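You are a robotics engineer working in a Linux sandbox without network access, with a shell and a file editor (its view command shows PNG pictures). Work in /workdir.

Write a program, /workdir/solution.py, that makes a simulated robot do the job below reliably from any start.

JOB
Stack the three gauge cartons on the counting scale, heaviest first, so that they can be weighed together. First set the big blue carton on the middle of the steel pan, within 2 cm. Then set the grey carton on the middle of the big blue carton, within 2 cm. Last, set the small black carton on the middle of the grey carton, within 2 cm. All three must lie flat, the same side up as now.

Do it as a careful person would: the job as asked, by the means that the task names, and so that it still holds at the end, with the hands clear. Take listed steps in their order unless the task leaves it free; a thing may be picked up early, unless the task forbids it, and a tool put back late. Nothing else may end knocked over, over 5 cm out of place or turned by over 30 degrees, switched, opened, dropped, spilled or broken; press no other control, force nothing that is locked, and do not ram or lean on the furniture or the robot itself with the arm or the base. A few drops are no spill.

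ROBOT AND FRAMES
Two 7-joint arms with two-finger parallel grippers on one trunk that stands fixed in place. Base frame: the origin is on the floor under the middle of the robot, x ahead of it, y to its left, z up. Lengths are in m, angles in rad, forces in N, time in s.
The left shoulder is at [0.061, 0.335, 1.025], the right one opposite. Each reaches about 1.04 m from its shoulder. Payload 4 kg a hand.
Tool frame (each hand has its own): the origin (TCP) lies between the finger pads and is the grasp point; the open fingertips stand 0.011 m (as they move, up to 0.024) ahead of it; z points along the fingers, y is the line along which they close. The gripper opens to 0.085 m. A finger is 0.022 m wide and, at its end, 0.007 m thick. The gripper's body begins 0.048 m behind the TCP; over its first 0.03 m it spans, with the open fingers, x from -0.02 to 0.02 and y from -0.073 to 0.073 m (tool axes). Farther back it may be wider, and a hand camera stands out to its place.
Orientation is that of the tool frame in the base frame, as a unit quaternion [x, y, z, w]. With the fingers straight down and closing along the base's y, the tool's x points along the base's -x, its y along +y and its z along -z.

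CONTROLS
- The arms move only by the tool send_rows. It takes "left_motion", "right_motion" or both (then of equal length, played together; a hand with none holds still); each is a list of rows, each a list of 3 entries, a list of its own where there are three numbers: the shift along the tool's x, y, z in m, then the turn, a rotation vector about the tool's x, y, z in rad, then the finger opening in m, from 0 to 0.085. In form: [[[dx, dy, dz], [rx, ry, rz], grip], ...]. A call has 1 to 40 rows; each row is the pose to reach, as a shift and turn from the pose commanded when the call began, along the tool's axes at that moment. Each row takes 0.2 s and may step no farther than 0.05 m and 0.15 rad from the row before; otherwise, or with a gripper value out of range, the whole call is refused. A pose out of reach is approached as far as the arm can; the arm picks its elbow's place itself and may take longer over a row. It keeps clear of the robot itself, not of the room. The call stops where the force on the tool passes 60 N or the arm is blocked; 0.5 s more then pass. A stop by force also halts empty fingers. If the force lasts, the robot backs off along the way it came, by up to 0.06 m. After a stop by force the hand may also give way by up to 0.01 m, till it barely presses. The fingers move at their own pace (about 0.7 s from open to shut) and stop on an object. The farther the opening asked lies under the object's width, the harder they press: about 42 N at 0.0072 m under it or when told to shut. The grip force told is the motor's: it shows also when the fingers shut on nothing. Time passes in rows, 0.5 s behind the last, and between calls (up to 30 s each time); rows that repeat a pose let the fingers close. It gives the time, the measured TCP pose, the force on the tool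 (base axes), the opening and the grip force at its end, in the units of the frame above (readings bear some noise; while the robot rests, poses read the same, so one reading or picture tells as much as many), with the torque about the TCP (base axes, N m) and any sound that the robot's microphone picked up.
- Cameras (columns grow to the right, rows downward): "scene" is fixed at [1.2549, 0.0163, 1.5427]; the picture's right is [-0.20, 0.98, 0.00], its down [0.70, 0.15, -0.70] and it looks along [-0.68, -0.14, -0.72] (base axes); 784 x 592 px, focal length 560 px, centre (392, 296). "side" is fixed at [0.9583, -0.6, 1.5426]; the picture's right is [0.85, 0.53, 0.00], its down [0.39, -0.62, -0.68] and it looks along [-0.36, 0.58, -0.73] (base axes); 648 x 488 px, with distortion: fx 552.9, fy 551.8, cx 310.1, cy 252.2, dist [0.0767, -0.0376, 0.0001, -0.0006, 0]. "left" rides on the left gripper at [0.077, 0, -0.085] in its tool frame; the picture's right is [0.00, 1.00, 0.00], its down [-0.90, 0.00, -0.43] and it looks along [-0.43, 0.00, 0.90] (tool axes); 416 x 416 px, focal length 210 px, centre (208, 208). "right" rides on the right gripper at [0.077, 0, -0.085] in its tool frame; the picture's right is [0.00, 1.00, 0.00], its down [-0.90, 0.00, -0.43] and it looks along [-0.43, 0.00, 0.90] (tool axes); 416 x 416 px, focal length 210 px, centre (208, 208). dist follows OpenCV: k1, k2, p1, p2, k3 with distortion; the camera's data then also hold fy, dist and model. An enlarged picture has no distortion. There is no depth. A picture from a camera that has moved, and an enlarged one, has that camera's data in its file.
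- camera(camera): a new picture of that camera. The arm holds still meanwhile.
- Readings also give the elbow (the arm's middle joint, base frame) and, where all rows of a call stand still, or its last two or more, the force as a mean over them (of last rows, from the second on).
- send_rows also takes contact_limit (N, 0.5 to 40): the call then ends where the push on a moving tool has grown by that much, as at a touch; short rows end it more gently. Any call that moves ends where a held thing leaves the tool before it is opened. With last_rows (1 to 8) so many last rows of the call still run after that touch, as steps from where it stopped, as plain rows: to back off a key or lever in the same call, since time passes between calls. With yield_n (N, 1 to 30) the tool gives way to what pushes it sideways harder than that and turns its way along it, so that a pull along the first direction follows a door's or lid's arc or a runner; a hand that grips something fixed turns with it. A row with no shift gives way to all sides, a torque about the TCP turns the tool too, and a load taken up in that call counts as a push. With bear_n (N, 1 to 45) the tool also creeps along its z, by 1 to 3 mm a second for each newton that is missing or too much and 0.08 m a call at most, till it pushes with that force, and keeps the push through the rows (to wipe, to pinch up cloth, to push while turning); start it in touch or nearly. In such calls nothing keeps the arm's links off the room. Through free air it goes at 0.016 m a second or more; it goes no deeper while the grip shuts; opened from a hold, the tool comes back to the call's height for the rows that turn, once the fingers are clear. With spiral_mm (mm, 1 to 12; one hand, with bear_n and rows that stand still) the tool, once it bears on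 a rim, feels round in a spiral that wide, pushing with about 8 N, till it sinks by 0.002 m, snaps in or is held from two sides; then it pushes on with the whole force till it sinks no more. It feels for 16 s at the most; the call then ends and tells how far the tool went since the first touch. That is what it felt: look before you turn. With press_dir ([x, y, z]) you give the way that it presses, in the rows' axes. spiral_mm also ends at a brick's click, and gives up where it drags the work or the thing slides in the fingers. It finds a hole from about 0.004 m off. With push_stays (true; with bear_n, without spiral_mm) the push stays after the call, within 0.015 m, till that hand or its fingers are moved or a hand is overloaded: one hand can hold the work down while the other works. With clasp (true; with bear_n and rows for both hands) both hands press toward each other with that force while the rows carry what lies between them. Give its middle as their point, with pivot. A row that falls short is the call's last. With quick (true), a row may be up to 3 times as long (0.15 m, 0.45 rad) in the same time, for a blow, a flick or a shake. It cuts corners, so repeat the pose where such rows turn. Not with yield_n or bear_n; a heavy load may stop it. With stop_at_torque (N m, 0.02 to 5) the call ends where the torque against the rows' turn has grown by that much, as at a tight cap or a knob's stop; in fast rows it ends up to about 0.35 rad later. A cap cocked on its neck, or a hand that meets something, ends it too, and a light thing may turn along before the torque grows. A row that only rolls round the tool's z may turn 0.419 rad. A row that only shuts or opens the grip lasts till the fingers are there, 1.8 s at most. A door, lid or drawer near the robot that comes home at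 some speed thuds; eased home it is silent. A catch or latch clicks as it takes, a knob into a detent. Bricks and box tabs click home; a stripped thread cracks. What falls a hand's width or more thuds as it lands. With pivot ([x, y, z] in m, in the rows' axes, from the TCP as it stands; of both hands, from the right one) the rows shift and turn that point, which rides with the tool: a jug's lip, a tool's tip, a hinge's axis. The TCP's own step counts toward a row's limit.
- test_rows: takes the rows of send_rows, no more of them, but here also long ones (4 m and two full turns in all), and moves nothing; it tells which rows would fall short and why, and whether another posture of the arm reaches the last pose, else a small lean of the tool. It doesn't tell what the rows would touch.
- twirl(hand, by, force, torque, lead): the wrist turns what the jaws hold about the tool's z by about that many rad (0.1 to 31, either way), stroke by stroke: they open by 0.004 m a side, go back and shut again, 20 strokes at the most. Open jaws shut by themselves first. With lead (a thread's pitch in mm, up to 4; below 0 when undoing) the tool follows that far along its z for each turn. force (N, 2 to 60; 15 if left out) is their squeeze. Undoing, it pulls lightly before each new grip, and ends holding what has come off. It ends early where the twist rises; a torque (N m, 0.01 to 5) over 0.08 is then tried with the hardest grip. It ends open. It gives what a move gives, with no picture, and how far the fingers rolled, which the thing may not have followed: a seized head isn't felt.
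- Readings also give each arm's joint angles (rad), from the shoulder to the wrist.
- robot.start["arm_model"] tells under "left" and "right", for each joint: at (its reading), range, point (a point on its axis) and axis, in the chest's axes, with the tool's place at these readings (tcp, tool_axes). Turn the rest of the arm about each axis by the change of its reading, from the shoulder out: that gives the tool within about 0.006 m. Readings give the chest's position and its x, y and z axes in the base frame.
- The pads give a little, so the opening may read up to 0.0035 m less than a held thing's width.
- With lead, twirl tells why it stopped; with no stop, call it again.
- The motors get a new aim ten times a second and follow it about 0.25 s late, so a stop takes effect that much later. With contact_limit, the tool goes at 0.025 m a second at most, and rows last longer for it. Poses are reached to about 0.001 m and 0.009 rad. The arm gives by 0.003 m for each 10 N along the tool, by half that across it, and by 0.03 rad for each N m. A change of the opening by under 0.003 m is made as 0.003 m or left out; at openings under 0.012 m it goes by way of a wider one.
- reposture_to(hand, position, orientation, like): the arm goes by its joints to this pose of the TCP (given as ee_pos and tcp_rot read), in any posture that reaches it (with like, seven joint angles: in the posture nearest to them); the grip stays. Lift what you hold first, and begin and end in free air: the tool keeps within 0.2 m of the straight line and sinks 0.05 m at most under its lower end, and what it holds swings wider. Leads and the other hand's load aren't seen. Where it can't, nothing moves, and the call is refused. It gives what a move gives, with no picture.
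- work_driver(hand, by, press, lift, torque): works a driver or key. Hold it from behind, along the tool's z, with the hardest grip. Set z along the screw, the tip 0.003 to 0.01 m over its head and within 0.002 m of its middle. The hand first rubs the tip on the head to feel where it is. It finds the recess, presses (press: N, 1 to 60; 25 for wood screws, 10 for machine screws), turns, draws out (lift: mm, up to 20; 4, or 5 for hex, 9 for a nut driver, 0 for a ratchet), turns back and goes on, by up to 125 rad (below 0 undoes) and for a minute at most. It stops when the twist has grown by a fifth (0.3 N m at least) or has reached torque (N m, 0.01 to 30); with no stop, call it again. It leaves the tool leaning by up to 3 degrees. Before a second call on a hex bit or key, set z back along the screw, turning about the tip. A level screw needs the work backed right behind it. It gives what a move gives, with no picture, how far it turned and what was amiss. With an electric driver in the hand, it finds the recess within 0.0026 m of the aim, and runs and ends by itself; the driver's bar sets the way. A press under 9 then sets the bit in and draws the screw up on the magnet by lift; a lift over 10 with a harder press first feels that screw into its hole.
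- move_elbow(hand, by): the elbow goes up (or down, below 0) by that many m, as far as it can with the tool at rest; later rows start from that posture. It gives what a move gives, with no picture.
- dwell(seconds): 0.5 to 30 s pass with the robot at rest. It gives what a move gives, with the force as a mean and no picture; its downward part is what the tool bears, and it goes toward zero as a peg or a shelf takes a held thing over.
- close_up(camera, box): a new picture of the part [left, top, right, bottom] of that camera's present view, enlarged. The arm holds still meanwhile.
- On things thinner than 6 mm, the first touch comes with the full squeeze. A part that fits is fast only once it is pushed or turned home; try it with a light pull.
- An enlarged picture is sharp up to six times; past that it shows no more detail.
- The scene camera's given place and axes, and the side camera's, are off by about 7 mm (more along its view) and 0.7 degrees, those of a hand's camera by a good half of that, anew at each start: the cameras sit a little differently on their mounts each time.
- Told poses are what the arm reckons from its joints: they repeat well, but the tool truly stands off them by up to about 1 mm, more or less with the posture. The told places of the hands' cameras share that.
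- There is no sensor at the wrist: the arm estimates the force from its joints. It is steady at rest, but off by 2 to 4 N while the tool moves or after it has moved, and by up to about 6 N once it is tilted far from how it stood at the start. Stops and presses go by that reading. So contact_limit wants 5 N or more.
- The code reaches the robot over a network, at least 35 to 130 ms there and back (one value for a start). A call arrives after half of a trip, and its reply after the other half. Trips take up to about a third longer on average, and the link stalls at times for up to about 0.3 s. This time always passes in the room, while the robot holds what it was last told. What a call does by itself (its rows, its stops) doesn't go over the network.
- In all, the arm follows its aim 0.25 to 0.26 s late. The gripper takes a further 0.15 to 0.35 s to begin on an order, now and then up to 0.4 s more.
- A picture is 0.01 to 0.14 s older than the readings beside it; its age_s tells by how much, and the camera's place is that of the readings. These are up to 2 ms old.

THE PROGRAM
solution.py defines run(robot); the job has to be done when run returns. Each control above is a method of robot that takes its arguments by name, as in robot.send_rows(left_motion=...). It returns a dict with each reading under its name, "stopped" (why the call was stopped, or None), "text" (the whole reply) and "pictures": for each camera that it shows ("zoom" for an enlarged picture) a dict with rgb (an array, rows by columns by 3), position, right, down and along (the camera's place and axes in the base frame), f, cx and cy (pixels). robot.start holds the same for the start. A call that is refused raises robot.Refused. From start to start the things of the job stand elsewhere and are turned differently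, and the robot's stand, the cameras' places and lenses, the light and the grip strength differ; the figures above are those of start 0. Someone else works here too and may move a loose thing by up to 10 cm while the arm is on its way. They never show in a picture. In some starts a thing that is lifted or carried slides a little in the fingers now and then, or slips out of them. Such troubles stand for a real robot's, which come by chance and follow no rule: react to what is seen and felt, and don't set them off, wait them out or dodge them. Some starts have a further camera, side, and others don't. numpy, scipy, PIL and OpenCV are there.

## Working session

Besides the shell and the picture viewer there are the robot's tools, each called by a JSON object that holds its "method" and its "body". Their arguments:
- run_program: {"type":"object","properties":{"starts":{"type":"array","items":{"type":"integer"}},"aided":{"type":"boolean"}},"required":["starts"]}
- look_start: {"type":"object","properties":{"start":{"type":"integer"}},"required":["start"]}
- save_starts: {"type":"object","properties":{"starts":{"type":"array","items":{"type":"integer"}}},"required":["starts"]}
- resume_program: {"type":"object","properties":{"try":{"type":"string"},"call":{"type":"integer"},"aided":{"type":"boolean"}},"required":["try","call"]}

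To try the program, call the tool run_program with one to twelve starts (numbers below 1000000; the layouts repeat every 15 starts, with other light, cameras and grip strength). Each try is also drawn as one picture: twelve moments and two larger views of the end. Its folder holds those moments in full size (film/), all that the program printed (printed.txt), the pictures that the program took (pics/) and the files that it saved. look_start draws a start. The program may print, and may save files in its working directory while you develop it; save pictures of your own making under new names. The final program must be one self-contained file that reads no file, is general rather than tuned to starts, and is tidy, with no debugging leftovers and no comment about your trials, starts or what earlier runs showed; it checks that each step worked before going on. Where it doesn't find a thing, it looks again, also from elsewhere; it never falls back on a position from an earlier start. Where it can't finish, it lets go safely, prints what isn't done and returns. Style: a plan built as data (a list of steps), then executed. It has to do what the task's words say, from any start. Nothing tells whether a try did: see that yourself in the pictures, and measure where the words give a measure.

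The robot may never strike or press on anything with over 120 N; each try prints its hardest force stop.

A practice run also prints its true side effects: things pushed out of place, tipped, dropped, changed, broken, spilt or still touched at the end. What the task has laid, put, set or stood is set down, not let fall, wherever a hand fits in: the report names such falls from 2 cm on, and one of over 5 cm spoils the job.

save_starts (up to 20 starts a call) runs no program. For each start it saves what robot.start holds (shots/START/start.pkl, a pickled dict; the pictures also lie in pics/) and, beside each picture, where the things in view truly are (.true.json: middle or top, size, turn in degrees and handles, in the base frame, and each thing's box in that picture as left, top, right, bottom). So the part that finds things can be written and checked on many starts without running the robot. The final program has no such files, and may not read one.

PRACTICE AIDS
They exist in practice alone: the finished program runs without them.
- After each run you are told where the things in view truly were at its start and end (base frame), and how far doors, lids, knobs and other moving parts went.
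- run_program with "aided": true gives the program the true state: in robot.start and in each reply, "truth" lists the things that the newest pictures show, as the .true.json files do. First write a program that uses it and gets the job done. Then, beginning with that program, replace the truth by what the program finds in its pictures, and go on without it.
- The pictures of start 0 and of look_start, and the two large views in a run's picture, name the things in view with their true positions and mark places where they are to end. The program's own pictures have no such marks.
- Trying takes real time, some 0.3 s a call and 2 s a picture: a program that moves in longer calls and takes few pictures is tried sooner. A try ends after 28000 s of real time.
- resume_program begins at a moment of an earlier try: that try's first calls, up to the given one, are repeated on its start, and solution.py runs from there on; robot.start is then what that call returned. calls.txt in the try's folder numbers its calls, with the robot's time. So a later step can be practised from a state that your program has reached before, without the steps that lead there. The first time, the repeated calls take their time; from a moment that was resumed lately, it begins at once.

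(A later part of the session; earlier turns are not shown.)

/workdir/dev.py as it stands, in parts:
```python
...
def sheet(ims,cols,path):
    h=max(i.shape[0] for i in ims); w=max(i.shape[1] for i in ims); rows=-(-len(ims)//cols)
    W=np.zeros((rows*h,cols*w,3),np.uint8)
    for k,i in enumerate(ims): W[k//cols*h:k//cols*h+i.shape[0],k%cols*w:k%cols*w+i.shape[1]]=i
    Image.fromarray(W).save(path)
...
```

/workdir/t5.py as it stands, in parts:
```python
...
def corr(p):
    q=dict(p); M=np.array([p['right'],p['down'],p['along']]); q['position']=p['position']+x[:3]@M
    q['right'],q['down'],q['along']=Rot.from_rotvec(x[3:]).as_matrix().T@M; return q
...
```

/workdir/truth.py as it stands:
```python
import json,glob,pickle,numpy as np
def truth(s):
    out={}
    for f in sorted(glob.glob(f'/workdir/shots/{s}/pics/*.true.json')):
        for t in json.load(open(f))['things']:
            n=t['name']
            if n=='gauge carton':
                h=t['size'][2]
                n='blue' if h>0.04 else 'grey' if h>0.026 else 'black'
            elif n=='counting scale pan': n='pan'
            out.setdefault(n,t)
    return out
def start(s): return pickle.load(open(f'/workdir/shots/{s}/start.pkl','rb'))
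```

View /workdir/pics/a.png

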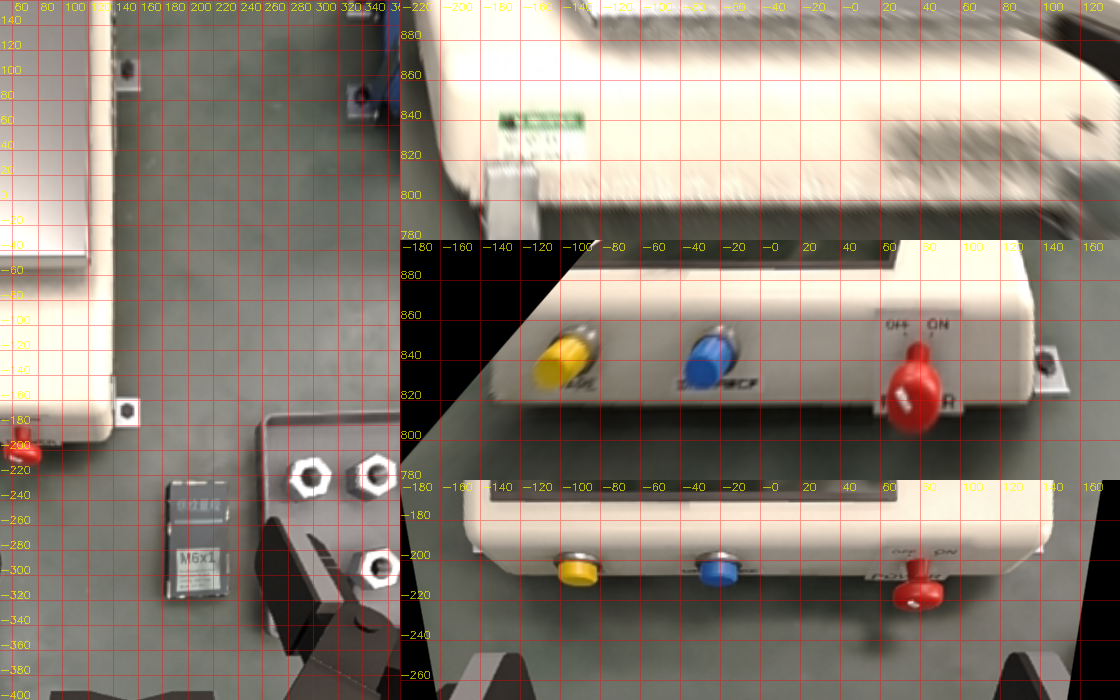

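```bash
mkdir -p /workdir/src; cd /workdir/src; cat > a_head.py <<'E'
"""Stack the three gauge cartons on the counting scale, heaviest first.

The job is the list PLAN at the end of this file. Scale and cartons are found by matching
their known shapes to the pictures, every grasp is chosen with a model of the hand and the
arm, and every step is checked with the hand camera before the next one begins.

Poses are 4 x 4 matrices. The origin of a thing is the middle of its top face (for the scale,
of its pan), with x across it, y along it and z up. A box is (x0, x1, y0, y1, z0, z1).
"""
import itertools
from dataclasses import dataclass
from functools import lru_cache

import cv2
import numpy as np
from scipy import fft, ndimage
from scipy.optimize import least_squares
from scipy.spatial.transform import Rotation


# ------------------------------------------------------------------------------ geometry

def frame(position=(0, 0, 0), turn=(0, 0, 0)):
    pose = np.eye(4)
    pose[:3, :3] = Rotation.from_rotvec(turn).as_matrix()
    pose[:3, 3] = position
    return pose


def level(position, yaw):
    return frame(position, (0, 0, yaw))


def shifted(pose, by):
    moved = pose.copy()
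    moved[:3, 3] += by
    return moved


def raised(pose, by):
    return shifted(pose, (0, 0, by))


def inverse(pose):
    return np.linalg.inv(pose)


def apply(pose, points):
    return np.asarray(points) @ pose[:3, :3].T + pose[:3, 3]


def yaw_of(pose):
    return np.arctan2(pose[1, 0], pose[0, 0])


def lean_of(pose):
    return np.arccos(np.clip(pose[2, 2], -1, 1))


def wrap(angle):
    return (angle + np.pi) % (2 * np.pi) - np.pi


def step_between(start, end):
    """Shift and rotation vector that lead from one pose to another, in the first one's axes."""
    step = inverse(start) @ end
    return step[:3, 3], Rotation.from_matrix(step[:3, :3]).as_rotvec()


def apart(one, other):
    """Horizontal distance between two poses."""
    return float(np.linalg.norm(one[:2, 3] - other[:2, 3]))


def line(start, end, shift_step, turn_step):
    """Poses along the straight way from start (left out) to end."""
    shift, turn = step_between(start, end)
    count = int(np.ceil(max(np.linalg.norm(shift) / shift_step,
                            np.linalg.norm(turn) / turn_step, 1)))
    return [start @ frame(shift * i / count, turn * i / count) for i in range(1, count + 1)]


def tool_pose(position, heading, tilt):
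    """The tool leaning from straight down toward the heading, with its camera on top."""
    ahead, up = np.array([np.cos(heading), np.sin(heading), 0]), np.array([0, 0, 1])
    x = np.cos(tilt) * ahead + np.sin(tilt) * up
    z = np.sin(tilt) * ahead - np.cos(tilt) * up
    pose = frame(position)
    pose[:3, :3] = np.column_stack([x, np.cross(z, x), z])
    return pose


def box_distance(points, boxes):
    """Signed distance of each point from the nearest of some boxes."""
    nearest = np.full(points.shape[:-1], np.inf)
    for box in np.asarray(boxes):
        beyond = np.maximum(box[0::2] - points, points - box[1::2])
        outside = np.sqrt((np.maximum(beyond, 0) ** 2).sum(-1))
        nearest = np.minimum(nearest, outside + np.minimum(beyond.max(-1), 0))
    return nearest


def box_blocks(eye, points, boxes, margin):
    """Which points lie behind one of the boxes, each grown by the margin."""
    with np.errstate(divide="ignore", invalid="ignore"):
        scale = 1 / (points - eye)
        blocked = np.zeros(points.shape[:-1], bool)
        for box in np.asarray(boxes):
            low, high = (box[0::2] - margin - eye) * scale, (box[1::2] + margin - eye) * scale
            enter, leave = np.minimum(low, high).max(-1), np.maximum(low, high).min(-1)
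            blocked |= (enter < leave) & (enter > 0) & (enter < 1)
    return blocked


def box_skin(boxes, spacing):
    """Points spread over the faces of some boxes."""
    skin = []
    for box in np.asarray(boxes):
        low, high = box[0::2], box[1::2]
        axes = [np.linspace(a, b, int(np.ceil((b - a) / spacing)) + 1) for a, b in zip(low, high)]
        points = np.stack(np.meshgrid(*axes), -1).reshape(-1, 3)
        skin.append(points[(np.isclose(points, low) | np.isclose(points, high)).any(1)])
    return np.concatenate(skin)


# -------------------------------------------------------------------------------- shapes

@dataclass(frozen=True)
class Shape:
    """What is known of a thing before it is seen."""
    boxes: tuple            # the room that it takes up
    edges: tuple = ()       # (from, to, +1 / -1 / 0: brighter / darker / either on the left)
    patches: tuple = ()     # (x0, x1, y0, y1, colour) painted in turn on its top

    @property
    def width(self):
        return self.boxes[0][1] - self.boxes[0][0]

    @property
    def length(self):
        return self.boxes[0][3] - self.boxes[0][2]

    @property
    def height(self):
        return -min(box[4] for box in self.boxes)


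def outline(x0, x1, y0, y1, z=0.0, inside=0):
    corners = [(x0, y0, z), (x1, y0, z), (x1, y1, z), (x0, y1, z)]
    return tuple((a, b, inside) for a, b in zip(corners, corners[1:] + corners[:1]))


def carton_shape(size, face, card, label, flap=0.0, stain=None):
    """A carton with a title, a white rule and a label printed on its top face."""
    width, length, height = size
    x, y = face[0] / 2, face[1] / 2
    white = (215, 228, 235)
    title_at = (-0.73 * x, 0.73 * x, 0.48 * y, 0.69 * y)
    rule_at = (-0.82 * x, 0.82 * x, 0.28 * y, 0.33 * y)
    label_at = (-0.70 * x, 0.70 * x, -0.89 * y, -0.16 * y)
    boxes = [(-width / 2, width / 2, -length / 2, length / 2, -height, 0)]
    edges = outline(-x, x, -y, y) + outline(*rule_at, inside=1)[::2]
    patches = [(-x, x, -y, y, card), (*title_at, tuple(np.average([card, white], 0, [2, 1]))),
               (*rule_at, white), (*label_at, label)]
    if flap:
        boxes.append((-x, x, -length / 2 - flap, -length / 2, -0.012, 0))
    if stain:
        patches.append((-0.1 * x, 0.8 * x, -0.8 * y, 0.1 * y, stain))
    else:
        edges += outline(*label_at, inside=1)
    return Shape(tuple(boxes), edges, tuple(patches))


BENCH_COLOUR = (100, 110, 98)
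CARTONS = {
    "blue": carton_shape((0.070, 0.118, 0.045), (0.068, 0.1145), (50, 135, 180), (180, 185, 170),
                         flap=0.010),
    "grey": carton_shape((0.050, 0.120, 0.034), (0.0476, 0.115), (172, 158, 165), (150, 150, 145),
                         stain=(120, 120, 120)),
    "black": carton_shape((0.049, 0.090, 0.018), (0.045, 0.0865), (80, 82, 90), (165, 170, 165)),
}
DISPLAY = outline(-0.121, 0.061, -0.181, -0.140, -0.013, inside=-1)
SCALE = Shape(
    boxes=((-0.128, 0.128, -0.118, 0.118, -0.013, 0),                   # pan
           (-0.135, 0.135, -0.200, 0.130, -0.088, -0.013),              # housing
           (-0.163, 0.163, -0.184, -0.156, -0.088, -0.085),             # brackets
           (-0.163, 0.163, 0.087, 0.113, -0.088, -0.085),
           (-0.101, -0.079, -0.213, -0.200, -0.052, -0.030),            # two buttons
           (-0.031, -0.009, -0.213, -0.200, -0.052, -0.030),
           (0.067, 0.093, -0.226, -0.200, -0.056, -0.030)),             # power switch
    edges=DISPLAY + outline(-0.128, 0.128, -0.118, 0.118),
    patches=((-0.135, 0.135, -0.200, 0.125, (230, 222, 205)),
             (-0.128, 0.128, -0.118, 0.118, (195, 193, 192)),
             (-0.121, 0.061, -0.181, -0.140, (60, 66, 58))))
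OPEN = 0.085


def finger_advance(opening):
    """How far the fingers have swung forward, against the wide open hand."""
    return np.sqrt(0.0575 ** 2 - (0.037 - (OPEN - opening) / 2) ** 2) - 0.044


@lru_cache(maxsize=None)
def hand_shape(opening):
    """Gripper and wrist in the tool frame; the edges are those of the pads."""
    y, z = opening / 2, finger_advance(opening)

    def link(half_width, start, end, pieces):
        return [(-half_width, half_width, a - 0.0055, a + 0.0055, b - 0.0055, b + 0.0055)
                for a, b in np.linspace(start, end, pieces)]

    finger = [(-0.011, 0.011, y, y + 0.007, z - 0.0265, z + 0.011),
              (-0.0075, 0.0075, y + 0.007, y + 0.014, z - 0.033, z + 0.0045),
              (-0.0135, 0.0135, y + 0.007, y + 0.031, z - 0.046, z - 0.034)]
    finger += link(0.0135, (y + 0.0255, z - 0.048), (0.032 + 0.030 * (opening / OPEN) ** 0.25,
                                                    2 * z - 0.088), 4)
    finger += link(0.0185, (y + 0.0075, z - 0.034), (0.0132, -0.0775), 6)
    body = [(-0.018, 0.018, -0.022, 0.022, -0.065, -0.048),             # palm
            (-0.020, 0.020, -0.042, 0.042, -0.103, -0.065),
            (-0.038, 0.038, -0.038, 0.038, -0.142, -0.103),
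            (-0.056, -0.032, -0.025, 0.025, -0.121, -0.082),            # connector
            (0.079, 0.097, -0.014, 0.014, -0.118, -0.086),              # camera
            (0.030, 0.078, -0.046, 0.046, -0.170, -0.138),
            (-0.044, 0.044, -0.044, 0.044, -0.350, -0.142)]             # wrist
    mirrored = [(x0, x1, -y1, -y0, z0, z1) for x0, x1, y0, y1, z0, z1 in finger]
    inner, outer, back = y + 0.0012, y + 0.0066, z - 0.0265
    pad = [((0.011, inner, back), (0.011, inner, z + 0.008), -1),
           ((0.011, outer, back), (0.011, outer, z - 0.006), 1),
           ((0.011, inner, back), (0.011, outer, back), 1),
           ((0.008, y, z + 0.011), (-0.008, y, z + 0.011), 0),
           ((-0.011, y, z + 0.008), (-0.011, y, z - 0.016), 0)]
    pad += [((a[0], -a[1], a[2]), (b[0], -b[1], b[2]), -side) for a, b, side in pad]
    return Shape(tuple(finger + mirrored + body), tuple(pad))


@dataclass
class Thing:
    name: str
    shape: Shape
    pose: np.ndarray

    def at(self, pose):
        return Thing(self.name, self.shape, pose)

    def distance(self, points):
        return box_distance(apply(inverse(self.pose), points), self.shape.boxes)

    def hides(self, eye, points, margin=0.0):
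        local = inverse(self.pose)
        return box_blocks(apply(local, eye), apply(local, points), self.shape.boxes, margin)


E
cat > b_vision.py <<'E'
# -------------------------------------------------------------------------------- vision

def tones(rgb):
    """Brightness and two hues; exposure and colour cast only add a constant to each."""
    red, green, blue = np.moveaxis(np.log(np.asarray(rgb, np.float32) + 20), -1, 0)
    return np.stack([(red + green + blue) / 3, 2.5 * (red + blue - 2 * green),
                     1.2 * (blue - red)], -1)


def sample(image, pixels):
    grid = (pixels.reshape(-1, pixels.shape[-2], 2) - 0.5).astype(np.float32)
    values = cv2.remap(image, grid, None, cv2.INTER_LINEAR, borderMode=cv2.BORDER_REPLICATE)
    return values.reshape(pixels.shape[:-1] + image.shape[2:])


class Camera:
    """The error of a camera's mount (shift and turn), which the program works out."""

    def __init__(self, shift, turn):
        self.error = np.zeros(6)
        self.doubt = np.repeat([shift, turn], 3)


class View:
    """One picture. For a hand camera, hand is the gripper as it stood."""

    def __init__(self, camera, picture, hand=None):
        self.camera, self.picture, self.hand = camera, picture, hand
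        self.tones = tones(picture["rgb"])
        self.told = frame(picture["position"])
        self.told[:3, :3] = np.column_stack([picture[axis] for axis in ("right", "down", "along")])

    @property
    def pose(self):
        return self.told @ frame(self.camera.error[:3], self.camera.error[3:])

    def project(self, points):
        local = apply(inverse(self.pose), points)
        x, y = np.moveaxis(local[..., :2] / np.maximum(local[..., 2:], 0.01), -1, 0)
        picture = self.picture
        if picture.get("dist") is not None:
            k1, k2, p1, p2, k3 = picture["dist"]
            r = np.minimum(x * x + y * y, 1.0)
            gain = 1 + r * (k1 + r * (k2 + r * k3))
            x, y = (x * gain + 2 * p1 * x * y + p2 * (r + 2 * x * x),
                    y * gain + 2 * p2 * x * y + p1 * (r + 2 * y * y))
        return np.stack([picture["f"] * x + picture["cx"],
                         picture.get("fy", picture["f"]) * y + picture["cy"]], -1)

    def pixels_per_metre(self, points):
        return self.picture["f"] / np.maximum(apply(inverse(self.pose), points)[..., 2], 0.01)

    def shows(self, points, others=()):
        """Which points lie in the picture, not behind the hand or one of the other things."""
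        pixels = self.project(points)
        shown = ((pixels > 3) & (pixels < np.array(self.tones.shape[1::-1]) - 3)).all(-1)
        eye = self.pose[:3, 3]
        toward = eye - points
        nearer = points + 0.004 * toward / np.linalg.norm(toward, axis=-1, keepdims=True)
        for thing in list(others) + ([self.hand] if self.hand else []):
            shown[shown] = ~thing.hides(eye, nearer[shown], 0.001)
        return shown

    def rectified(self, plane, cells, cell, others=()):
        """The picture laid on a square of a plane: its tones, and where they are valid."""
        points = plane_points(plane, cells, cell)
        blur = max(0.4 * cell * self.pixels_per_metre(plane[:3, 3]), 0.5)
        image = cv2.GaussianBlur(self.tones, (0, 0), min(blur, 4))
        return sample(image, self.project(points)), self.shows(points, others)


def plane_points(plane, cells, cell):
    along = np.arange(-cells, cells + 1) * cell
    x, y = np.meshgrid(along, along)
    return apply(plane, np.stack([x, y, 0 * x], -1))


@lru_cache(maxsize=2048)
def template(shape, cell, yaw, rim):
    """The top of a shape turned by yaw, within a rim of bench: its tones and their weights."""
    x0, x1, y0, y1, _ = shape.patches[0]
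    fine = 3
    cells = int(np.ceil(np.hypot(x1 + rim, rim - y0) / cell))
    x, y, _ = np.moveaxis(plane_points(level((0, 0, 0), -yaw), cells * fine + 1, cell / fine), -1, 0)
    weight = (x > x0 - rim) & (x < x1 + rim) & (y > y0 - rim) & (y < y1 + rim)
    colour = np.full(x.shape + (3,), BENCH_COLOUR if rim else shape.patches[0][4], np.float32)
    for x0, x1, y0, y1, paint in shape.patches:
        colour[(x > x0) & (x < x1) & (y > y0) & (y < y1)] = paint
    image = cv2.GaussianBlur(tones(colour), (0, 0), 0.5 * fine)[1::fine, 1::fine]
    return image, cv2.blur(weight.astype(np.float32), (fine, fine))[1::fine, 1::fine]


def match(view, shape, plane, span, cell, yaws, rim=0.0, others=()):
    """Likeness (up to 1) of a shape's top to a picture, for every yaw and place on a plane."""
    reach = len(template(shape, cell, 0.0, rim)[1]) // 2
    cells = int(round(span / cell))
    image, valid = view.rectified(plane, cells + reach, cell, others)
    size = (fft.next_fast_len(len(image), True),) * 2

    def spectra(values, weight):
        layers = [*np.moveaxis(values, -1, 0), (values ** 2).sum(-1), np.ones_like(weight)]
        return fft.rfft2(np.array(layers, np.float32) * weight, size)

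    seen = spectra(image, valid.astype(np.float32))
    scores = []
    for yaw in yaws:
        values, weight = template(shape, cell, float(yaw), rim)
        model = spectra(values, weight).conj()
        products = [seen * model[4], seen[4] * model[:4], (seen[:3] * model[:3]).sum(0)[None]]
        sums = fft.irfft2(np.concatenate(products), size)[:, :2 * cells + 1, :2 * cells + 1]
        count = np.maximum(sums[4], 1)
        mean = sums / count
        spread_seen = np.maximum(mean[3] - (mean[:3] ** 2).sum(0), 0)
        spread_model = np.maximum(mean[8] - (mean[5:8] ** 2).sum(0), 0.002)
        common = mean[9] - (mean[:3] * mean[5:8]).sum(0)
        likeness = common / np.sqrt((spread_seen + 0.15 * spread_model) * spread_model)
        scores.append(likeness * np.clip((count / weight.sum() - 0.15) / 0.4, 0, 1))
    return np.array(scores)


def peaks(scores, plane, cell, yaws, count, spacing):
    """The best (likeness, pose) pairs of a score table, at least spacing apart."""
    best, turn = scores.max(0), scores.argmax(0)
    cells = len(best) // 2
    rows, columns = np.nonzero(best == ndimage.maximum_filter(best, 2 * int(spacing / cell) + 1))
    order = np.argsort(-best[rows, columns])[:count]
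    return [(float(best[r, c]),
             plane @ level(((c - cells) * cell, (r - cells) * cell, 0), yaws[turn[r, c]]))
            for r, c in zip(rows[order], columns[order])]


@lru_cache(maxsize=None)
def edge_pieces(edges):
    """Edges cut into short pieces: five points along each, and its brighter side."""
    points, sides = [], []
    for start, end, side in edges:
        count = int(np.ceil(np.linalg.norm(np.subtract(end, start)) / 0.016))
        along = (np.arange(5 * count) + 0.5) / (5 * count)
        points.append((start + along[:, None] * np.subtract(end, start)).reshape(count, 5, 3))
        sides += [side] * count
    return np.concatenate(points), np.array(sides)


class Marks:
    """Where a picture shows the edges of a thing, sought within a radius of its present pose."""

    def __init__(self, view, thing, radius, others=(), edges=None):
        self.view, self.thing = view, thing
        local, sides = edge_pieces(edges or thing.shape.edges)
        points = apply(thing.pose, local)
        if thing is not view.hand:
            shown = view.shows(points, others).all(1)
            local, sides, points = local[shown], sides[shown], points[shown]
        self.points = local[:, 2]
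        if not len(local):
            return
        pixels = view.project(points)
        along = pixels[:, -1] - pixels[:, 0]
        along /= np.linalg.norm(along, axis=1, keepdims=True) + 1e-9
        self.normals = np.column_stack([along[:, 1], -along[:, 0]])
        scale = view.pixels_per_metre(points[:, 2])
        reach = np.maximum(radius * scale, 1.5)[:, None]
        steps = int(2 * reach.max()) + 4
        offsets = np.arange(-steps, steps + 1) / 2
        across = pixels[:, :, None] + offsets[:, None] * self.normals[:, None, None]
        profile = np.median(sample(view.tones, across), axis=1)
        slope = ndimage.gaussian_filter1d(profile, 1.5, axis=1, order=1) * 2
        contrast = np.sqrt((slope ** 2 * (1, 0.25, 0.25)).sum(-1))
        contrast *= (sides[:, None] * slope[..., 0] >= 0)
        crest = (contrast >= np.roll(contrast, 1, 1)) & (contrast > np.roll(contrast, -1, 1))
        worth = np.sqrt(contrast) * np.exp(-(offsets / reach) ** 2) * crest * (abs(offsets) <= reach)
        rows, best = np.arange(len(local)), np.clip(worth.argmax(1), 1, len(offsets) - 2)
        before, top, after = (contrast[rows, best + k] for k in (-1, 0, 1))
        fine = np.clip((before - after) / np.minimum(2 * (before + after - 2 * top), -1e-9), -1, 1)
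        self.places = (pixels[:, 2] * self.normals).sum(1) + offsets[best] + fine / 2
        self.tolerance = np.hypot(0.4, max(0.0006, radius / 6) * scale)
        self.weight = np.clip((top - 0.01) / 0.04, 0, 1) * (worth.max(1) > 0)

    def misfit(self):
        pixels = self.view.project(apply(self.thing.pose, self.points))
        return ((pixels * self.normals).sum(1) - self.places) / self.tolerance


def fit(thing, doubt, views, radii, others=(), cameras=(), edges=None):
    """Move a thing, and correct the given cameras, till its edges lie on those in the pictures.

    doubt is how far each of the pose's six values may be off. Returns the share of the edges
    in view that were found.
    """
    start, doubt = thing.pose, np.asarray(doubt, float)
    values = np.concatenate([np.zeros(6)] + [camera.error / camera.doubt for camera in cameras])

    def residuals(trial, marks):
        step = trial[:6] * doubt
        thing.pose = start @ frame(step[:3], step[3:])
        for camera, error in zip(cameras, trial[6:].reshape(-1, 6)):
            camera.error = error * camera.doubt
        misfits = [m.weight * np.arcsinh(m.misfit() / 0.8) for m in marks]
        return np.concatenate([0.6 * np.sign(m) * np.minimum(abs(m), 1.5 + 0.1 * abs(m))
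                               for m in misfits] + [trial])

    own = []
    for radius in radii:
        own = [m for m in (Marks(v, thing, radius, others, edges) for v in views) if len(m.points)]
        pads = [Marks(v, v.hand, min(radius, 0.004) / 2) for v in views
                if v.hand and v.camera in cameras]
        values = least_squares(residuals, values, args=(own + pads,), max_nfev=12).x
        residuals(values, [])
    found = [(abs(m.misfit()) < 2) & (m.weight > 0.3) for m in own]
    return float(np.concatenate(found).mean()) if found else 0.0


E
cd ..; cat > build.sh <<'E'
cat /workdir/src/[a-y]_*.py > /workdir/sol.py
E
sh build.sh; cat > t6.py <<'E'
from sol import *
from truth import *
import time,sys
def views(d):
    out={}
    for c,p in d['pictures'].items():
        hand=None
        if c in('left','right'):
            T=frame(d[c+'_ee_pos']); T[:3,:3]=Rotation.from_quat(d[c+'_tcp_rot']).as_matrix(); hand=Thing(c,hand_shape(round(d[c+'_width'],4)),T)
        out[c]=View(Camera(.003,.005) if hand else Camera(.006,.009),p,hand)
    return out
def tpose(T,k):
    t=T[k]
    if k=='pan': return level(t['top'],np.radians(t['yaw']))
    return level([*t['centre'][:2],t['foot_top_z'][1]],np.radians(t['yaw']))@frame((0,.004 if k=='blue' else 0,0))
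if __name__=='__main__':
  for s in range(20):
    d=start(s); V=views(d); T=truth(s); out=f'{s:2d}'; t0=time.time()
    for c in ('scene','side'):
        yaws=np.radians(np.arange(0,360,6)); res=[]
        for z in (.78,.83,.88,.93,.98):
            plane=level((.7,0,z),0); res+=peaks(match(V[c],SCALE,plane,.75,.01,yaws,.025),plane,.01,yaws,2,.1)
        res.sort(key=lambda r:-r[0]); P=tpose(T,'pan')
        good=[r for r in res if apart(r[1],P)<.12 and abs(wrap(yaw_of(r[1])-yaw_of(P)))<.3]; bad=[r for r in res if not any(r is g for g in good)]
        out+=f' | {c} {good[0][0] if good else 0:.2f} z{good[0][1][2,3] if good else 0:.2f} d{apart(good[0][1],P) if good else 0:.3f} bad {bad[0][0]:.2f}'
    print(out,round(time.time()-t0,1))
E
python3 t6.py
```

```text
 0 | scene 0.81 z0.88 d0.014 bad 0.52 | side 0.68 z0.88 d0.022 bad 0.58 2.0
 1 | scene 0.53 z0.88 d0.051 bad 0.51 | side 0.71 z0.88 d0.022 bad 0.61 1.9
 2 | scene 0.71 z0.93 d0.043 bad 0.52 | side 0.66 z0.98 d0.079 bad 0.50 2.0
 3 | scene 0.60 z0.88 d0.017 bad 0.57 | side 0.63 z0.88 d0.008 bad 0.58 2.0
 4 | scene 0.69 z0.88 d0.017 bad 0.55 | side 0.76 z0.88 d0.007 bad 0.50 1.9
 5 | scene 0.74 z0.88 d0.007 bad 0.49 | side 0.00 z0.00 d0.000 bad 0.55 1.8
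 6 | scene 0.65 z0.93 d0.067 bad 0.54 | side 0.68 z0.93 d0.044 bad 0.45 1.9
 7 | scene 0.68 z0.88 d0.022 bad 0.48 | side 0.71 z0.93 d0.051 bad 0.62 1.8
 8 | scene 0.79 z0.88 d0.016 bad 0.47 | side 0.59 z0.88 d0.029 bad 0.52 1.8
 9 | scene 0.64 z0.88 d0.059 bad 0.56 | side 0.75 z0.88 d0.002 bad 0.54 1.7
10 | scene 0.71 z0.93 d0.060 bad 0.50 | side 0.73 z0.93 d0.051 bad 0.58 1.8
11 | scene 0.56 z0.93 d0.072 bad 0.55 | side 0.73 z0.88 d0.007 bad 0.49 1.8
12 | scene 0.75 z0.88 d0.002 bad 0.52 | side 0.65 z0.93 d0.064 bad 0.57 1.8
13 | scene 0.68 z0.93 d0.042 bad 0.62 | side 0.58 z0.93 d0.082 bad 0.51 2.0
14 | scene 0.60 z0.88 d0.029 bad 0.57 | side 0.75 z0.88 d0.016 bad 0.49 1.8
15 | scene 0.00 z0.00 d0.000 bad 0.56 | side 0.75 z0.88 d0.001 bad 0.61 1.7
16 | scene 0.68 z0.88 d0.010 bad 0.44 | side 0.73 z0.93 d0.051 bad 0.58 1.8
17 | scene 0.62 z0.88 d0.015 bad 0.52 | side 0.73 z0.93 d0.024 bad 0.50 1.8
18 | scene 0.65 z0.88 d0.009 bad 0.58 | side 0.77 z0.88 d0.018 bad 0.49 1.7
19 | scene 0.58 z0.88 d0.017 bad 0.57 | side 0.71 z0.88 d0.017 bad 0.50 1.8
```

```bash
cd /workdir; python3 - <<'E'
p='src/b_vision.py'; s=open(p).read()
s=s.replace('''def peaks(''','''def match_edges(view, shape, plane, span, cell, yaws):
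    """Like match, by the shape's edges alone: for things whose look changes with the light."""
    pieces = edge_pieces(shape.edges)[0]
    points = pieces.reshape(-1, 3)
    along = np.repeat(pieces[:, -1] - pieces[:, 0], 5, axis=0)
    normal = np.exp(2j * np.arctan2(along[:, 0], -along[:, 1]))
    cells, reach = int(span / cell), int(np.linalg.norm(points, axis=1).max() / cell) + 1
    size = (fft.next_fast_len(2 * (cells + reach) + 1),) * 2
    fields = {}
    for z in set(points[:, 2]):
        image, valid = view.rectified(raised(plane, z), cells + reach, cell / 1.0)
        rise_y, rise_x = np.gradient(image[..., 0])
        rise = (rise_x + 1j * rise_y) ** 2
        field = ndimage.gaussian_filter(valid * rise / (abs(rise) + 0.03 ** 2), 0.5)
        fields[z] = fft.fft2(field.astype(np.complex64), size)
    scores = []
    for yaw in yaws:
        column, row, _ = np.round(apply(level((0, 0, 0), yaw), points) / cell + reach).astype(int).T
        total = 0
        for z, field in fields.items():
            model, here = np.zeros(size, np.complex64), points[:, 2] == z
            np.add.at(model, (row[here], column[here]), normal[here] * np.exp(2j * yaw))
            total = total + field * fft.fft2(model).conj()
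        scores.append(fft.ifft2(total).real[:2 * cells + 1, :2 * cells + 1] / len(points))
    return np.array(scores)


def peaks(''',1).replace("cell / 1.0","cell")
open(p,'w').write(s)
E
sh build.sh; cat > t7.py <<'E'
from t6 import *
R={}
for s in range(20):
    d=start(s); V=views(d); T=truth(s); out=f'{s:2d}'; t0=time.time()
    for c in ('scene','side'):
        yaws=np.radians(np.arange(0,360,3)); res=[]
        for z in np.arange(.80,1.0,.04):
            plane=level((.7,0,z),0); res+=peaks(match_edges(V[c],SCALE,plane,.75,.007,yaws),plane,.007,yaws,3,.05)
        res.sort(key=lambda r:-r[0]); P=tpose(T,'pan')
        good=[r for r in res if apart(r[1],P)<.12 and abs(wrap(yaw_of(r[1])-yaw_of(P)))<.3]; bad=[r for r in res if not any(r is g for g in good)]
        out+=f' | {c} {good[0][0] if good else 0:.2f} z{good[0][1][2,3] if good else 0:.2f} d{apart(good[0][1],P) if good else 0:.3f} bad {bad[0][0]:.2f} {apart(bad[0][1],P):.2f}'
    print(out,round(time.time()-t0,1))
E
python3 t7.py
```

```text
 0 | scene 0.84 z0.88 d0.012 bad 0.54 0.75 | side 0.73 z0.88 d0.011 bad 0.63 0.32 2.3
 1 | scene 0.75 z0.88 d0.010 bad 0.57 0.74 | side 0.78 z0.88 d0.007 bad 0.58 0.04 2.1
 2 | scene 0.76 z0.88 d0.015 bad 0.53 0.79 | side 0.78 z0.92 d0.022 bad 0.53 0.32 2.0
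 3 | scene 0.71 z0.92 d0.027 bad 0.64 0.03 | side 0.80 z0.88 d0.008 bad 0.58 0.08 2.0
 4 | scene 0.72 z0.92 d0.034 bad 0.65 0.06 | side 0.72 z0.92 d0.014 bad 0.52 0.81 2.0
 5 | scene 0.68 z0.88 d0.008 bad 0.47 0.58 | side 0.74 z0.92 d0.027 bad 0.59 0.07 2.0
 6 | scene 0.76 z0.92 d0.031 bad 0.71 0.06 | side 0.75 z0.88 d0.017 bad 0.62 0.67 2.0
 7 | scene 0.71 z0.88 d0.024 bad 0.52 0.32 | side 0.78 z0.88 d0.016 bad 0.57 0.05 2.0
 8 | scene 0.77 z0.92 d0.029 bad 0.51 0.76 | side 0.82 z0.88 d0.008 bad 0.60 0.34 2.0
 9 | scene 0.72 z0.88 d0.008 bad 0.62 0.11 | side 0.84 z0.88 d0.008 bad 0.51 0.75 2.0
10 | scene 0.69 z0.88 d0.009 bad 0.50 0.80 | side 0.75 z0.92 d0.026 bad 0.70 0.04 2.1
11 | scene 0.68 z0.92 d0.020 bad 0.56 0.02 | side 0.75 z0.88 d0.008 bad 0.48 0.45 2.2
12 | scene 0.78 z0.96 d0.036 bad 0.52 0.79 | side 0.68 z0.96 d0.064 bad 0.52 0.02 2.3
13 | scene 0.74 z0.92 d0.019 bad 0.64 0.06 | side 0.74 z0.88 d0.008 bad 0.61 0.08 2.2
14 | scene 0.68 z0.92 d0.044 bad 0.59 0.07 | side 0.78 z0.88 d0.009 bad 0.56 0.82 2.2
15 | scene 0.70 z0.92 d0.020 bad 0.62 0.04 | side 0.86 z0.88 d0.008 bad 0.63 0.04 2.2
16 | scene 0.79 z0.92 d0.018 bad 0.47 0.68 | side 0.80 z0.92 d0.026 bad 0.55 0.01 2.2
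17 | scene 0.76 z0.92 d0.025 bad 0.54 0.00 | side 0.63 z0.88 d0.008 bad 0.50 0.39 2.2
18 | scene 0.74 z0.92 d0.016 bad 0.56 0.04 | side 0.82 z0.88 d0.008 bad 0.56 0.04 2.3
19 | scene 0.70 z0.92 d0.026 bad 0.68 0.04 | side 0.73 z0.88 d0.006 bad 0.57 0.04 2.1
```

```bash
cd /workdir; cat > t8.py <<'E'
from t6 import *
def align(view,scale):
    yaws=np.radians([-2,0,2]); view.camera.error[:]=0
    (sc,P),=peaks(match_edges(view,SCALE,scale.pose,.04,.003,yaws),scale.pose,.003,yaws,1,.05)
    view.camera.error[:3]=view.told[:3,:3].T@(scale.pose[:3,3]-P[:3,3])
    return fit(scale.at(scale.pose),[1e-4]*6,[view],(.008,.005,.003,.003),cameras=[view.camera])
if __name__=='__main__':
  for s in range(20):
    d=start(s); V=views(d); T=truth(s); out=f'{s:2d}'; t0=time.time()
    scale=Thing('scale',SCALE,tpose(T,'pan'))
    for c in ('scene','side'): out+=f' {align(V[c],scale):.2f}'
    yaws=np.radians(np.arange(0,360,10))
    for k,sh in CARTONS.items():
        P=tpose(T,k); plane=scale.pose@frame((0,-.15,sh.height-.088)); out+=f' | {k}'
        S={c:match(V[c],sh,plane,.5,.004,yaws,.008,[scale]) for c in ('scene','side')}
        for M in (S['scene'],S['side'],(S['scene']+S['side'])/2):
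            res=peaks(M,plane,.004,yaws,6,.03)
            good=[r for r in res if apart(r[1],P)<.02]; bad=[r for r in res if apart(r[1],P)>=.02]
            out+=f' {good[0][0]:.2f}/{bad[0][0]:.2f}({apart(good[0][1],P)*1000:.0f}{"" if abs(wrap(yaw_of(good[0][1])-yaw_of(P)))<.2 else "Y"})' if good else ' MISS'
    print(out,round(time.time()-t0,1))
E
python3 t8.py
```

```text
 0 0.90 0.98 | blue 0.53/0.44(4) 0.57/0.45(6) 0.51/0.19(0) | grey 0.59/0.49(4) 0.59/0.47(4) 0.59/0.41(1) | black MISS 0.36/0.40(6) 0.33/0.34(6) 1.9
 1 1.00 0.95 | blue 0.63/0.50(2) 0.55/0.47(6) 0.54/0.47(2) | grey 0.54/0.46(4) 0.53/0.51(4) 0.50/0.44(2) | black 0.37/0.38(5) 0.42/0.40(4) 0.38/0.31(4) 1.7
 2 0.98 0.87 | blue 0.57/0.40(6) 0.56/0.46(2) 0.52/0.38(2) | grey MISS 0.48/0.45(2) 0.42/0.41(2) | black 0.49/0.45(5) 0.42/0.42(6) 0.43/0.32(6) 1.9
 3 0.97 0.97 | blue 0.56/0.28(5) 0.61/0.27(5) 0.58/0.24(3) | grey 0.44/0.47(2) 0.58/0.43(3) 0.51/0.39(3) | black 0.42/0.38(3) 0.41/0.42(1) 0.41/0.33(3) 1.8
 4 0.99 0.84 | blue 0.47/0.43(3) 0.69/0.46(6) 0.55/0.35(6) | grey 0.58/0.50(2) 0.72/0.59(2) 0.65/0.51(2) | black 0.47/0.37(8) 0.53/0.42(5) 0.48/0.38(5) 1.8
 5 0.84 0.97 | blue 0.66/0.27(4) 0.69/0.31(6) 0.67/0.19(2) | grey 0.56/0.43(7) 0.65/0.47(5) 0.60/0.28(5) | black 0.50/0.45(7) 0.40/0.46(7) 0.45/0.30(7) 1.7
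 6 1.00 0.79 | blue 0.60/0.49(3) 0.67/0.52(6) 0.55/0.28(2) | grey 0.54/0.51(1) 0.68/0.58(5) 0.59/0.27(1) | black 0.46/0.38(4) 0.49/0.44(8) 0.43/0.31(4) 1.7
 7 0.86 0.97 | blue 0.72/0.49(2) 0.61/0.27(3) 0.64/0.21(3) | grey 0.65/0.54(5) 0.56/0.49(3) 0.57/0.46(2) | black 0.43/0.44(8) 0.43/0.42(9) 0.40/0.38(9) 1.7
 8 0.96 1.00 | blue 0.61/0.43(3) 0.59/0.45(6) 0.48/0.32(1) | grey 0.54/0.56(13) 0.52/0.43(5) 0.51/0.29(5) | black 0.56/0.39(2) MISS 0.41/0.29(4) 1.8
 9 0.97 0.97 | blue 0.64/0.52(1) 0.58/0.42(3) 0.57/0.41(1) | grey 0.58/0.50(1) 0.61/0.50(5) 0.57/0.41(1) | black 0.40/0.36(3) 0.46/0.40(9) 0.42/0.31(3) 1.8
10 0.81 1.00 | blue 0.67/0.49(9) 0.53/0.48(5) 0.51/0.17(5) | grey 0.45/0.42(3) 0.53/0.47(1) 0.48/0.40(1) | black 0.44/0.41(8) 0.41/0.43(3) 0.41/0.28(7) 1.7
11 0.95 0.89 | blue 0.55/0.46(3) 0.71/0.47(5) 0.56/0.28(1) | grey 0.43/0.53(3) 0.46/0.45(3) 0.42/0.39(3) | black 0.35/0.39(9) 0.52/0.43(5) 0.42/0.33(3) 1.8
12 1.00 0.97 | blue 0.60/0.35(8) 0.44/0.43(4) 0.49/0.20(1) | grey 0.67/0.54(2) 0.53/0.56(3) 0.60/0.44(2) | black 0.50/0.40(5) MISS 0.41/0.33(5) 1.8
13 0.99 0.84 | blue 0.54/0.45(3) 0.65/0.42(9) 0.48/0.32(3) | grey 0.50/0.43(1) 0.54/0.35(5) 0.49/0.30(5) | black 0.39/0.37(4) MISS 0.33/0.31(3) 1.7
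14 0.98 0.85 | blue 0.44/0.45(5) 0.64/0.44(10) 0.48/0.33(6) | grey 0.46/0.40(6) 0.46/0.47(2) 0.45/0.42(2) | black 0.32/0.35(3) 0.47/0.39(7) 0.35/0.29(3) 1.8
15 0.84 0.98 | blue 0.52/0.31(6) 0.61/0.32(6) 0.53/0.44(4) | grey 0.53/0.46(1) 0.57/0.43(4) 0.54/0.38(1) | black 0.34/0.34(6) 0.42/0.45(2) 0.36/0.32(2) 1.7
16 0.80 0.97 | blue 0.68/0.46(6) 0.60/0.24(2) 0.60/0.17(2) | grey 0.62/0.55(4) 0.49/0.46(2) 0.55/0.45(2) | black MISS 0.47/0.39(4) 0.43/0.28(4) 1.7
17 0.99 0.84 | blue 0.44/0.40(14Y) 0.66/0.45(6) 0.50/0.35(6) | grey 0.49/0.41(4) 0.46/0.43(2) 0.47/0.40(2) | black 0.37/0.36(3) 0.41/0.40(6) 0.38/0.31(3) 1.7
18 1.00 0.99 | blue 0.60/0.53(4) 0.52/0.44(8) 0.51/0.18(4) | grey 0.61/0.47(4) 0.44/0.44(5) 0.51/0.33(4) | black 0.45/0.40(1) 0.54/0.39(11) 0.45/0.32(7) 1.7
19 0.93 0.79 | blue 0.44/0.43(13Y) 0.71/0.55(6) 0.51/0.34(6) | grey 0.51/0.43(2) 0.67/0.54(6) 0.57/0.45(2) | black 0.39/0.38(2) 0.47/0.50(10) 0.40/0.31(5) 1.7
```

```bash
cd /workdir; cat > t9.py <<'E'
from t8 import *
from dev import sheet
ims=[]
for s,c in ((0,'scene'),(2,'scene'),(8,'side'),(17,'scene')):
    d=start(s); V=views(d); T=truth(s); scale=Thing('scale',SCALE,tpose(T,'pan')); align(V[c],scale)
    plane=scale.pose@frame((0.05,-.25,-.06)); im,valid=V[c].rectified(plane,150,.002)
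    rgb=sample(V[c].picture['rgb'],V[c].project(plane_points(plane,150,.002)))
    ims.append(rgb[::-1])
    for k,(m,g) in enumerate(((4.8,130),(0,150),(0,150))): ims.append(np.repeat(np.uint8(np.clip(128+(im[::-1,:,k]-m)*g,0,255))[...,None],3,2))
sheet(ims,4,'pics/a.png')
E
python3 t9.py
```

```text
(no output)
```

View /workdir/pics/a.png

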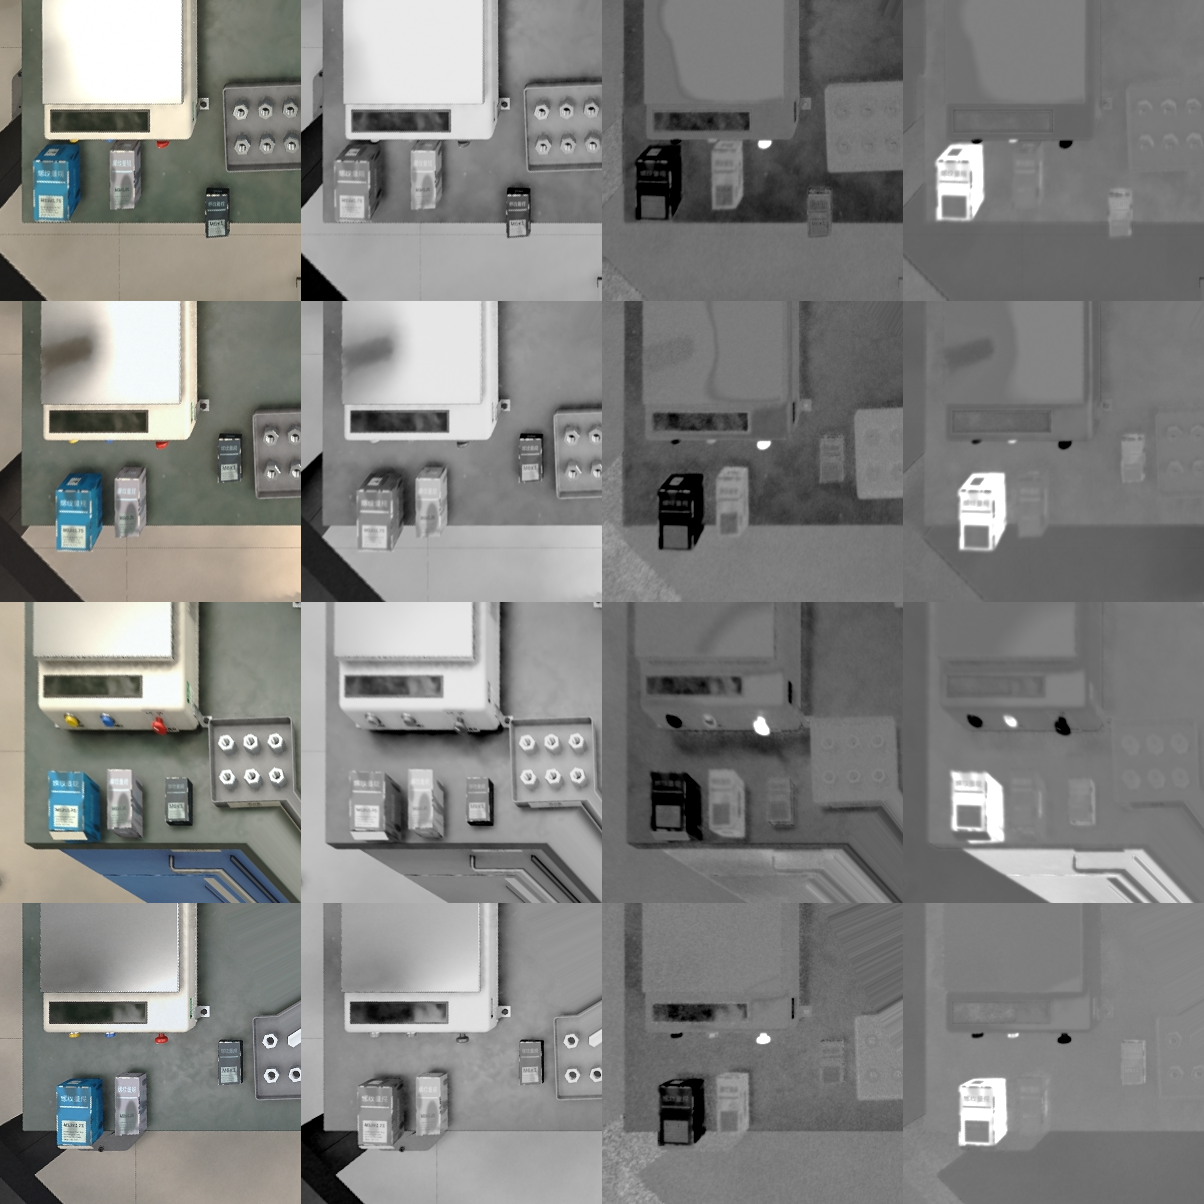

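```bash
cd /workdir; cat > t10.py <<'E'
from t8 import *
from dev import sheet
import pickle
acc={k:[] for k in CARTONS}; bench=[]
for s in range(20):
    d=start(s); V=views(d); T=truth(s); scale=Thing('scale',SCALE,tpose(T,'pan'))
    for c in ('scene','side'):
        align(V[c],scale)
        im,valid=V[c].rectified(scale.pose@frame((.05,-.15,-.088)),50,.005,[scale]); b=np.median(im[valid],0); bench.append(b)
        for k,sh in CARTONS.items():
            t=Thing(k,sh,tpose(T,k)); q=fit(t,[.005,.005,.0005,.001,.001,.01],[V[c]],(.006,.004,.003),[scale])
            im,valid=V[c].rectified(t.pose,70,.001,[scale])
            if valid[20:120,45:95].all() and q>.6: acc[k].append(im-b)
B=np.mean(bench,0); print('bench',B,np.std(bench,0))
Minv=np.linalg.inv(np.array([[1/3,1/3,1/3],[2.5,-5,2.5],[-1.2,0,1.2]]))
rgb=lambda t:np.exp(t@Minv.T)-20
print(rgb(B)); ims=[]
pickle.dump({k:np.mean(v,0)+B for k,v in acc.items()},open('tex.pkl','wb'))
for k,sh in CARTONS.items():
    A=np.array(acc[k]); m=A.mean(0)+B; ims.append(cv2.resize(np.uint8(np.clip(rgb(m),0,255))[::-1,25:116],None,fx=4,fy=4,interpolation=cv2.INTER_CUBIC))
    x,y,_=np.moveaxis(plane_points(np.eye(4),70,.001),-1,0); lab=np.full(x.shape,-1)
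    for i,(x0,x1,y0,y1,_) in enumerate(sh.patches): lab[(x>x0)&(x<x1)&(y>y0)&(y<y1)]=i
    print(k,len(A),[np.round(rgb(m[lab==i].mean(0))).astype(int).tolist() for i in range(len(sh.patches))],'mean rel',A[:,lab>=0].mean(1).mean(0).round(2),A[:,lab>=0].mean(1).std(0).round(2),'spread',A[:,lab>=0].var(1).sum(-1).round(3).min(),A[:,lab>=0].var(1).sum(-1).round(3).max())
sheet(ims,3,'pics/a.png')
E
python3 t10.py
```

```text
bench [ 4.916922   -0.2292287  -0.00750012] [0.08021399 0.06095289 0.07106722]
[114.9312285  120.82048452 114.09052444]
blue 38 [[79, 144, 172], [106, 164, 188], [143, 200, 220], [187, 202, 195]] mean rel [ 0.18 -0.47  0.59] [0.04 0.08 0.05] spread 0.16 0.567
grey 36 [[171, 170, 174], [206, 213, 219], [204, 212, 216], [157, 166, 163], [127, 132, 131]] mean rel [0.3  0.22 0.03] [0.03 0.04 0.01] spread 0.036 0.052
black 32 [[93, 101, 103], [113, 126, 130], [122, 136, 139], [156, 166, 163]] mean rel [-0.01  0.09  0.1 ] [0.05 0.03 0.02] spread 0.035 0.101
```

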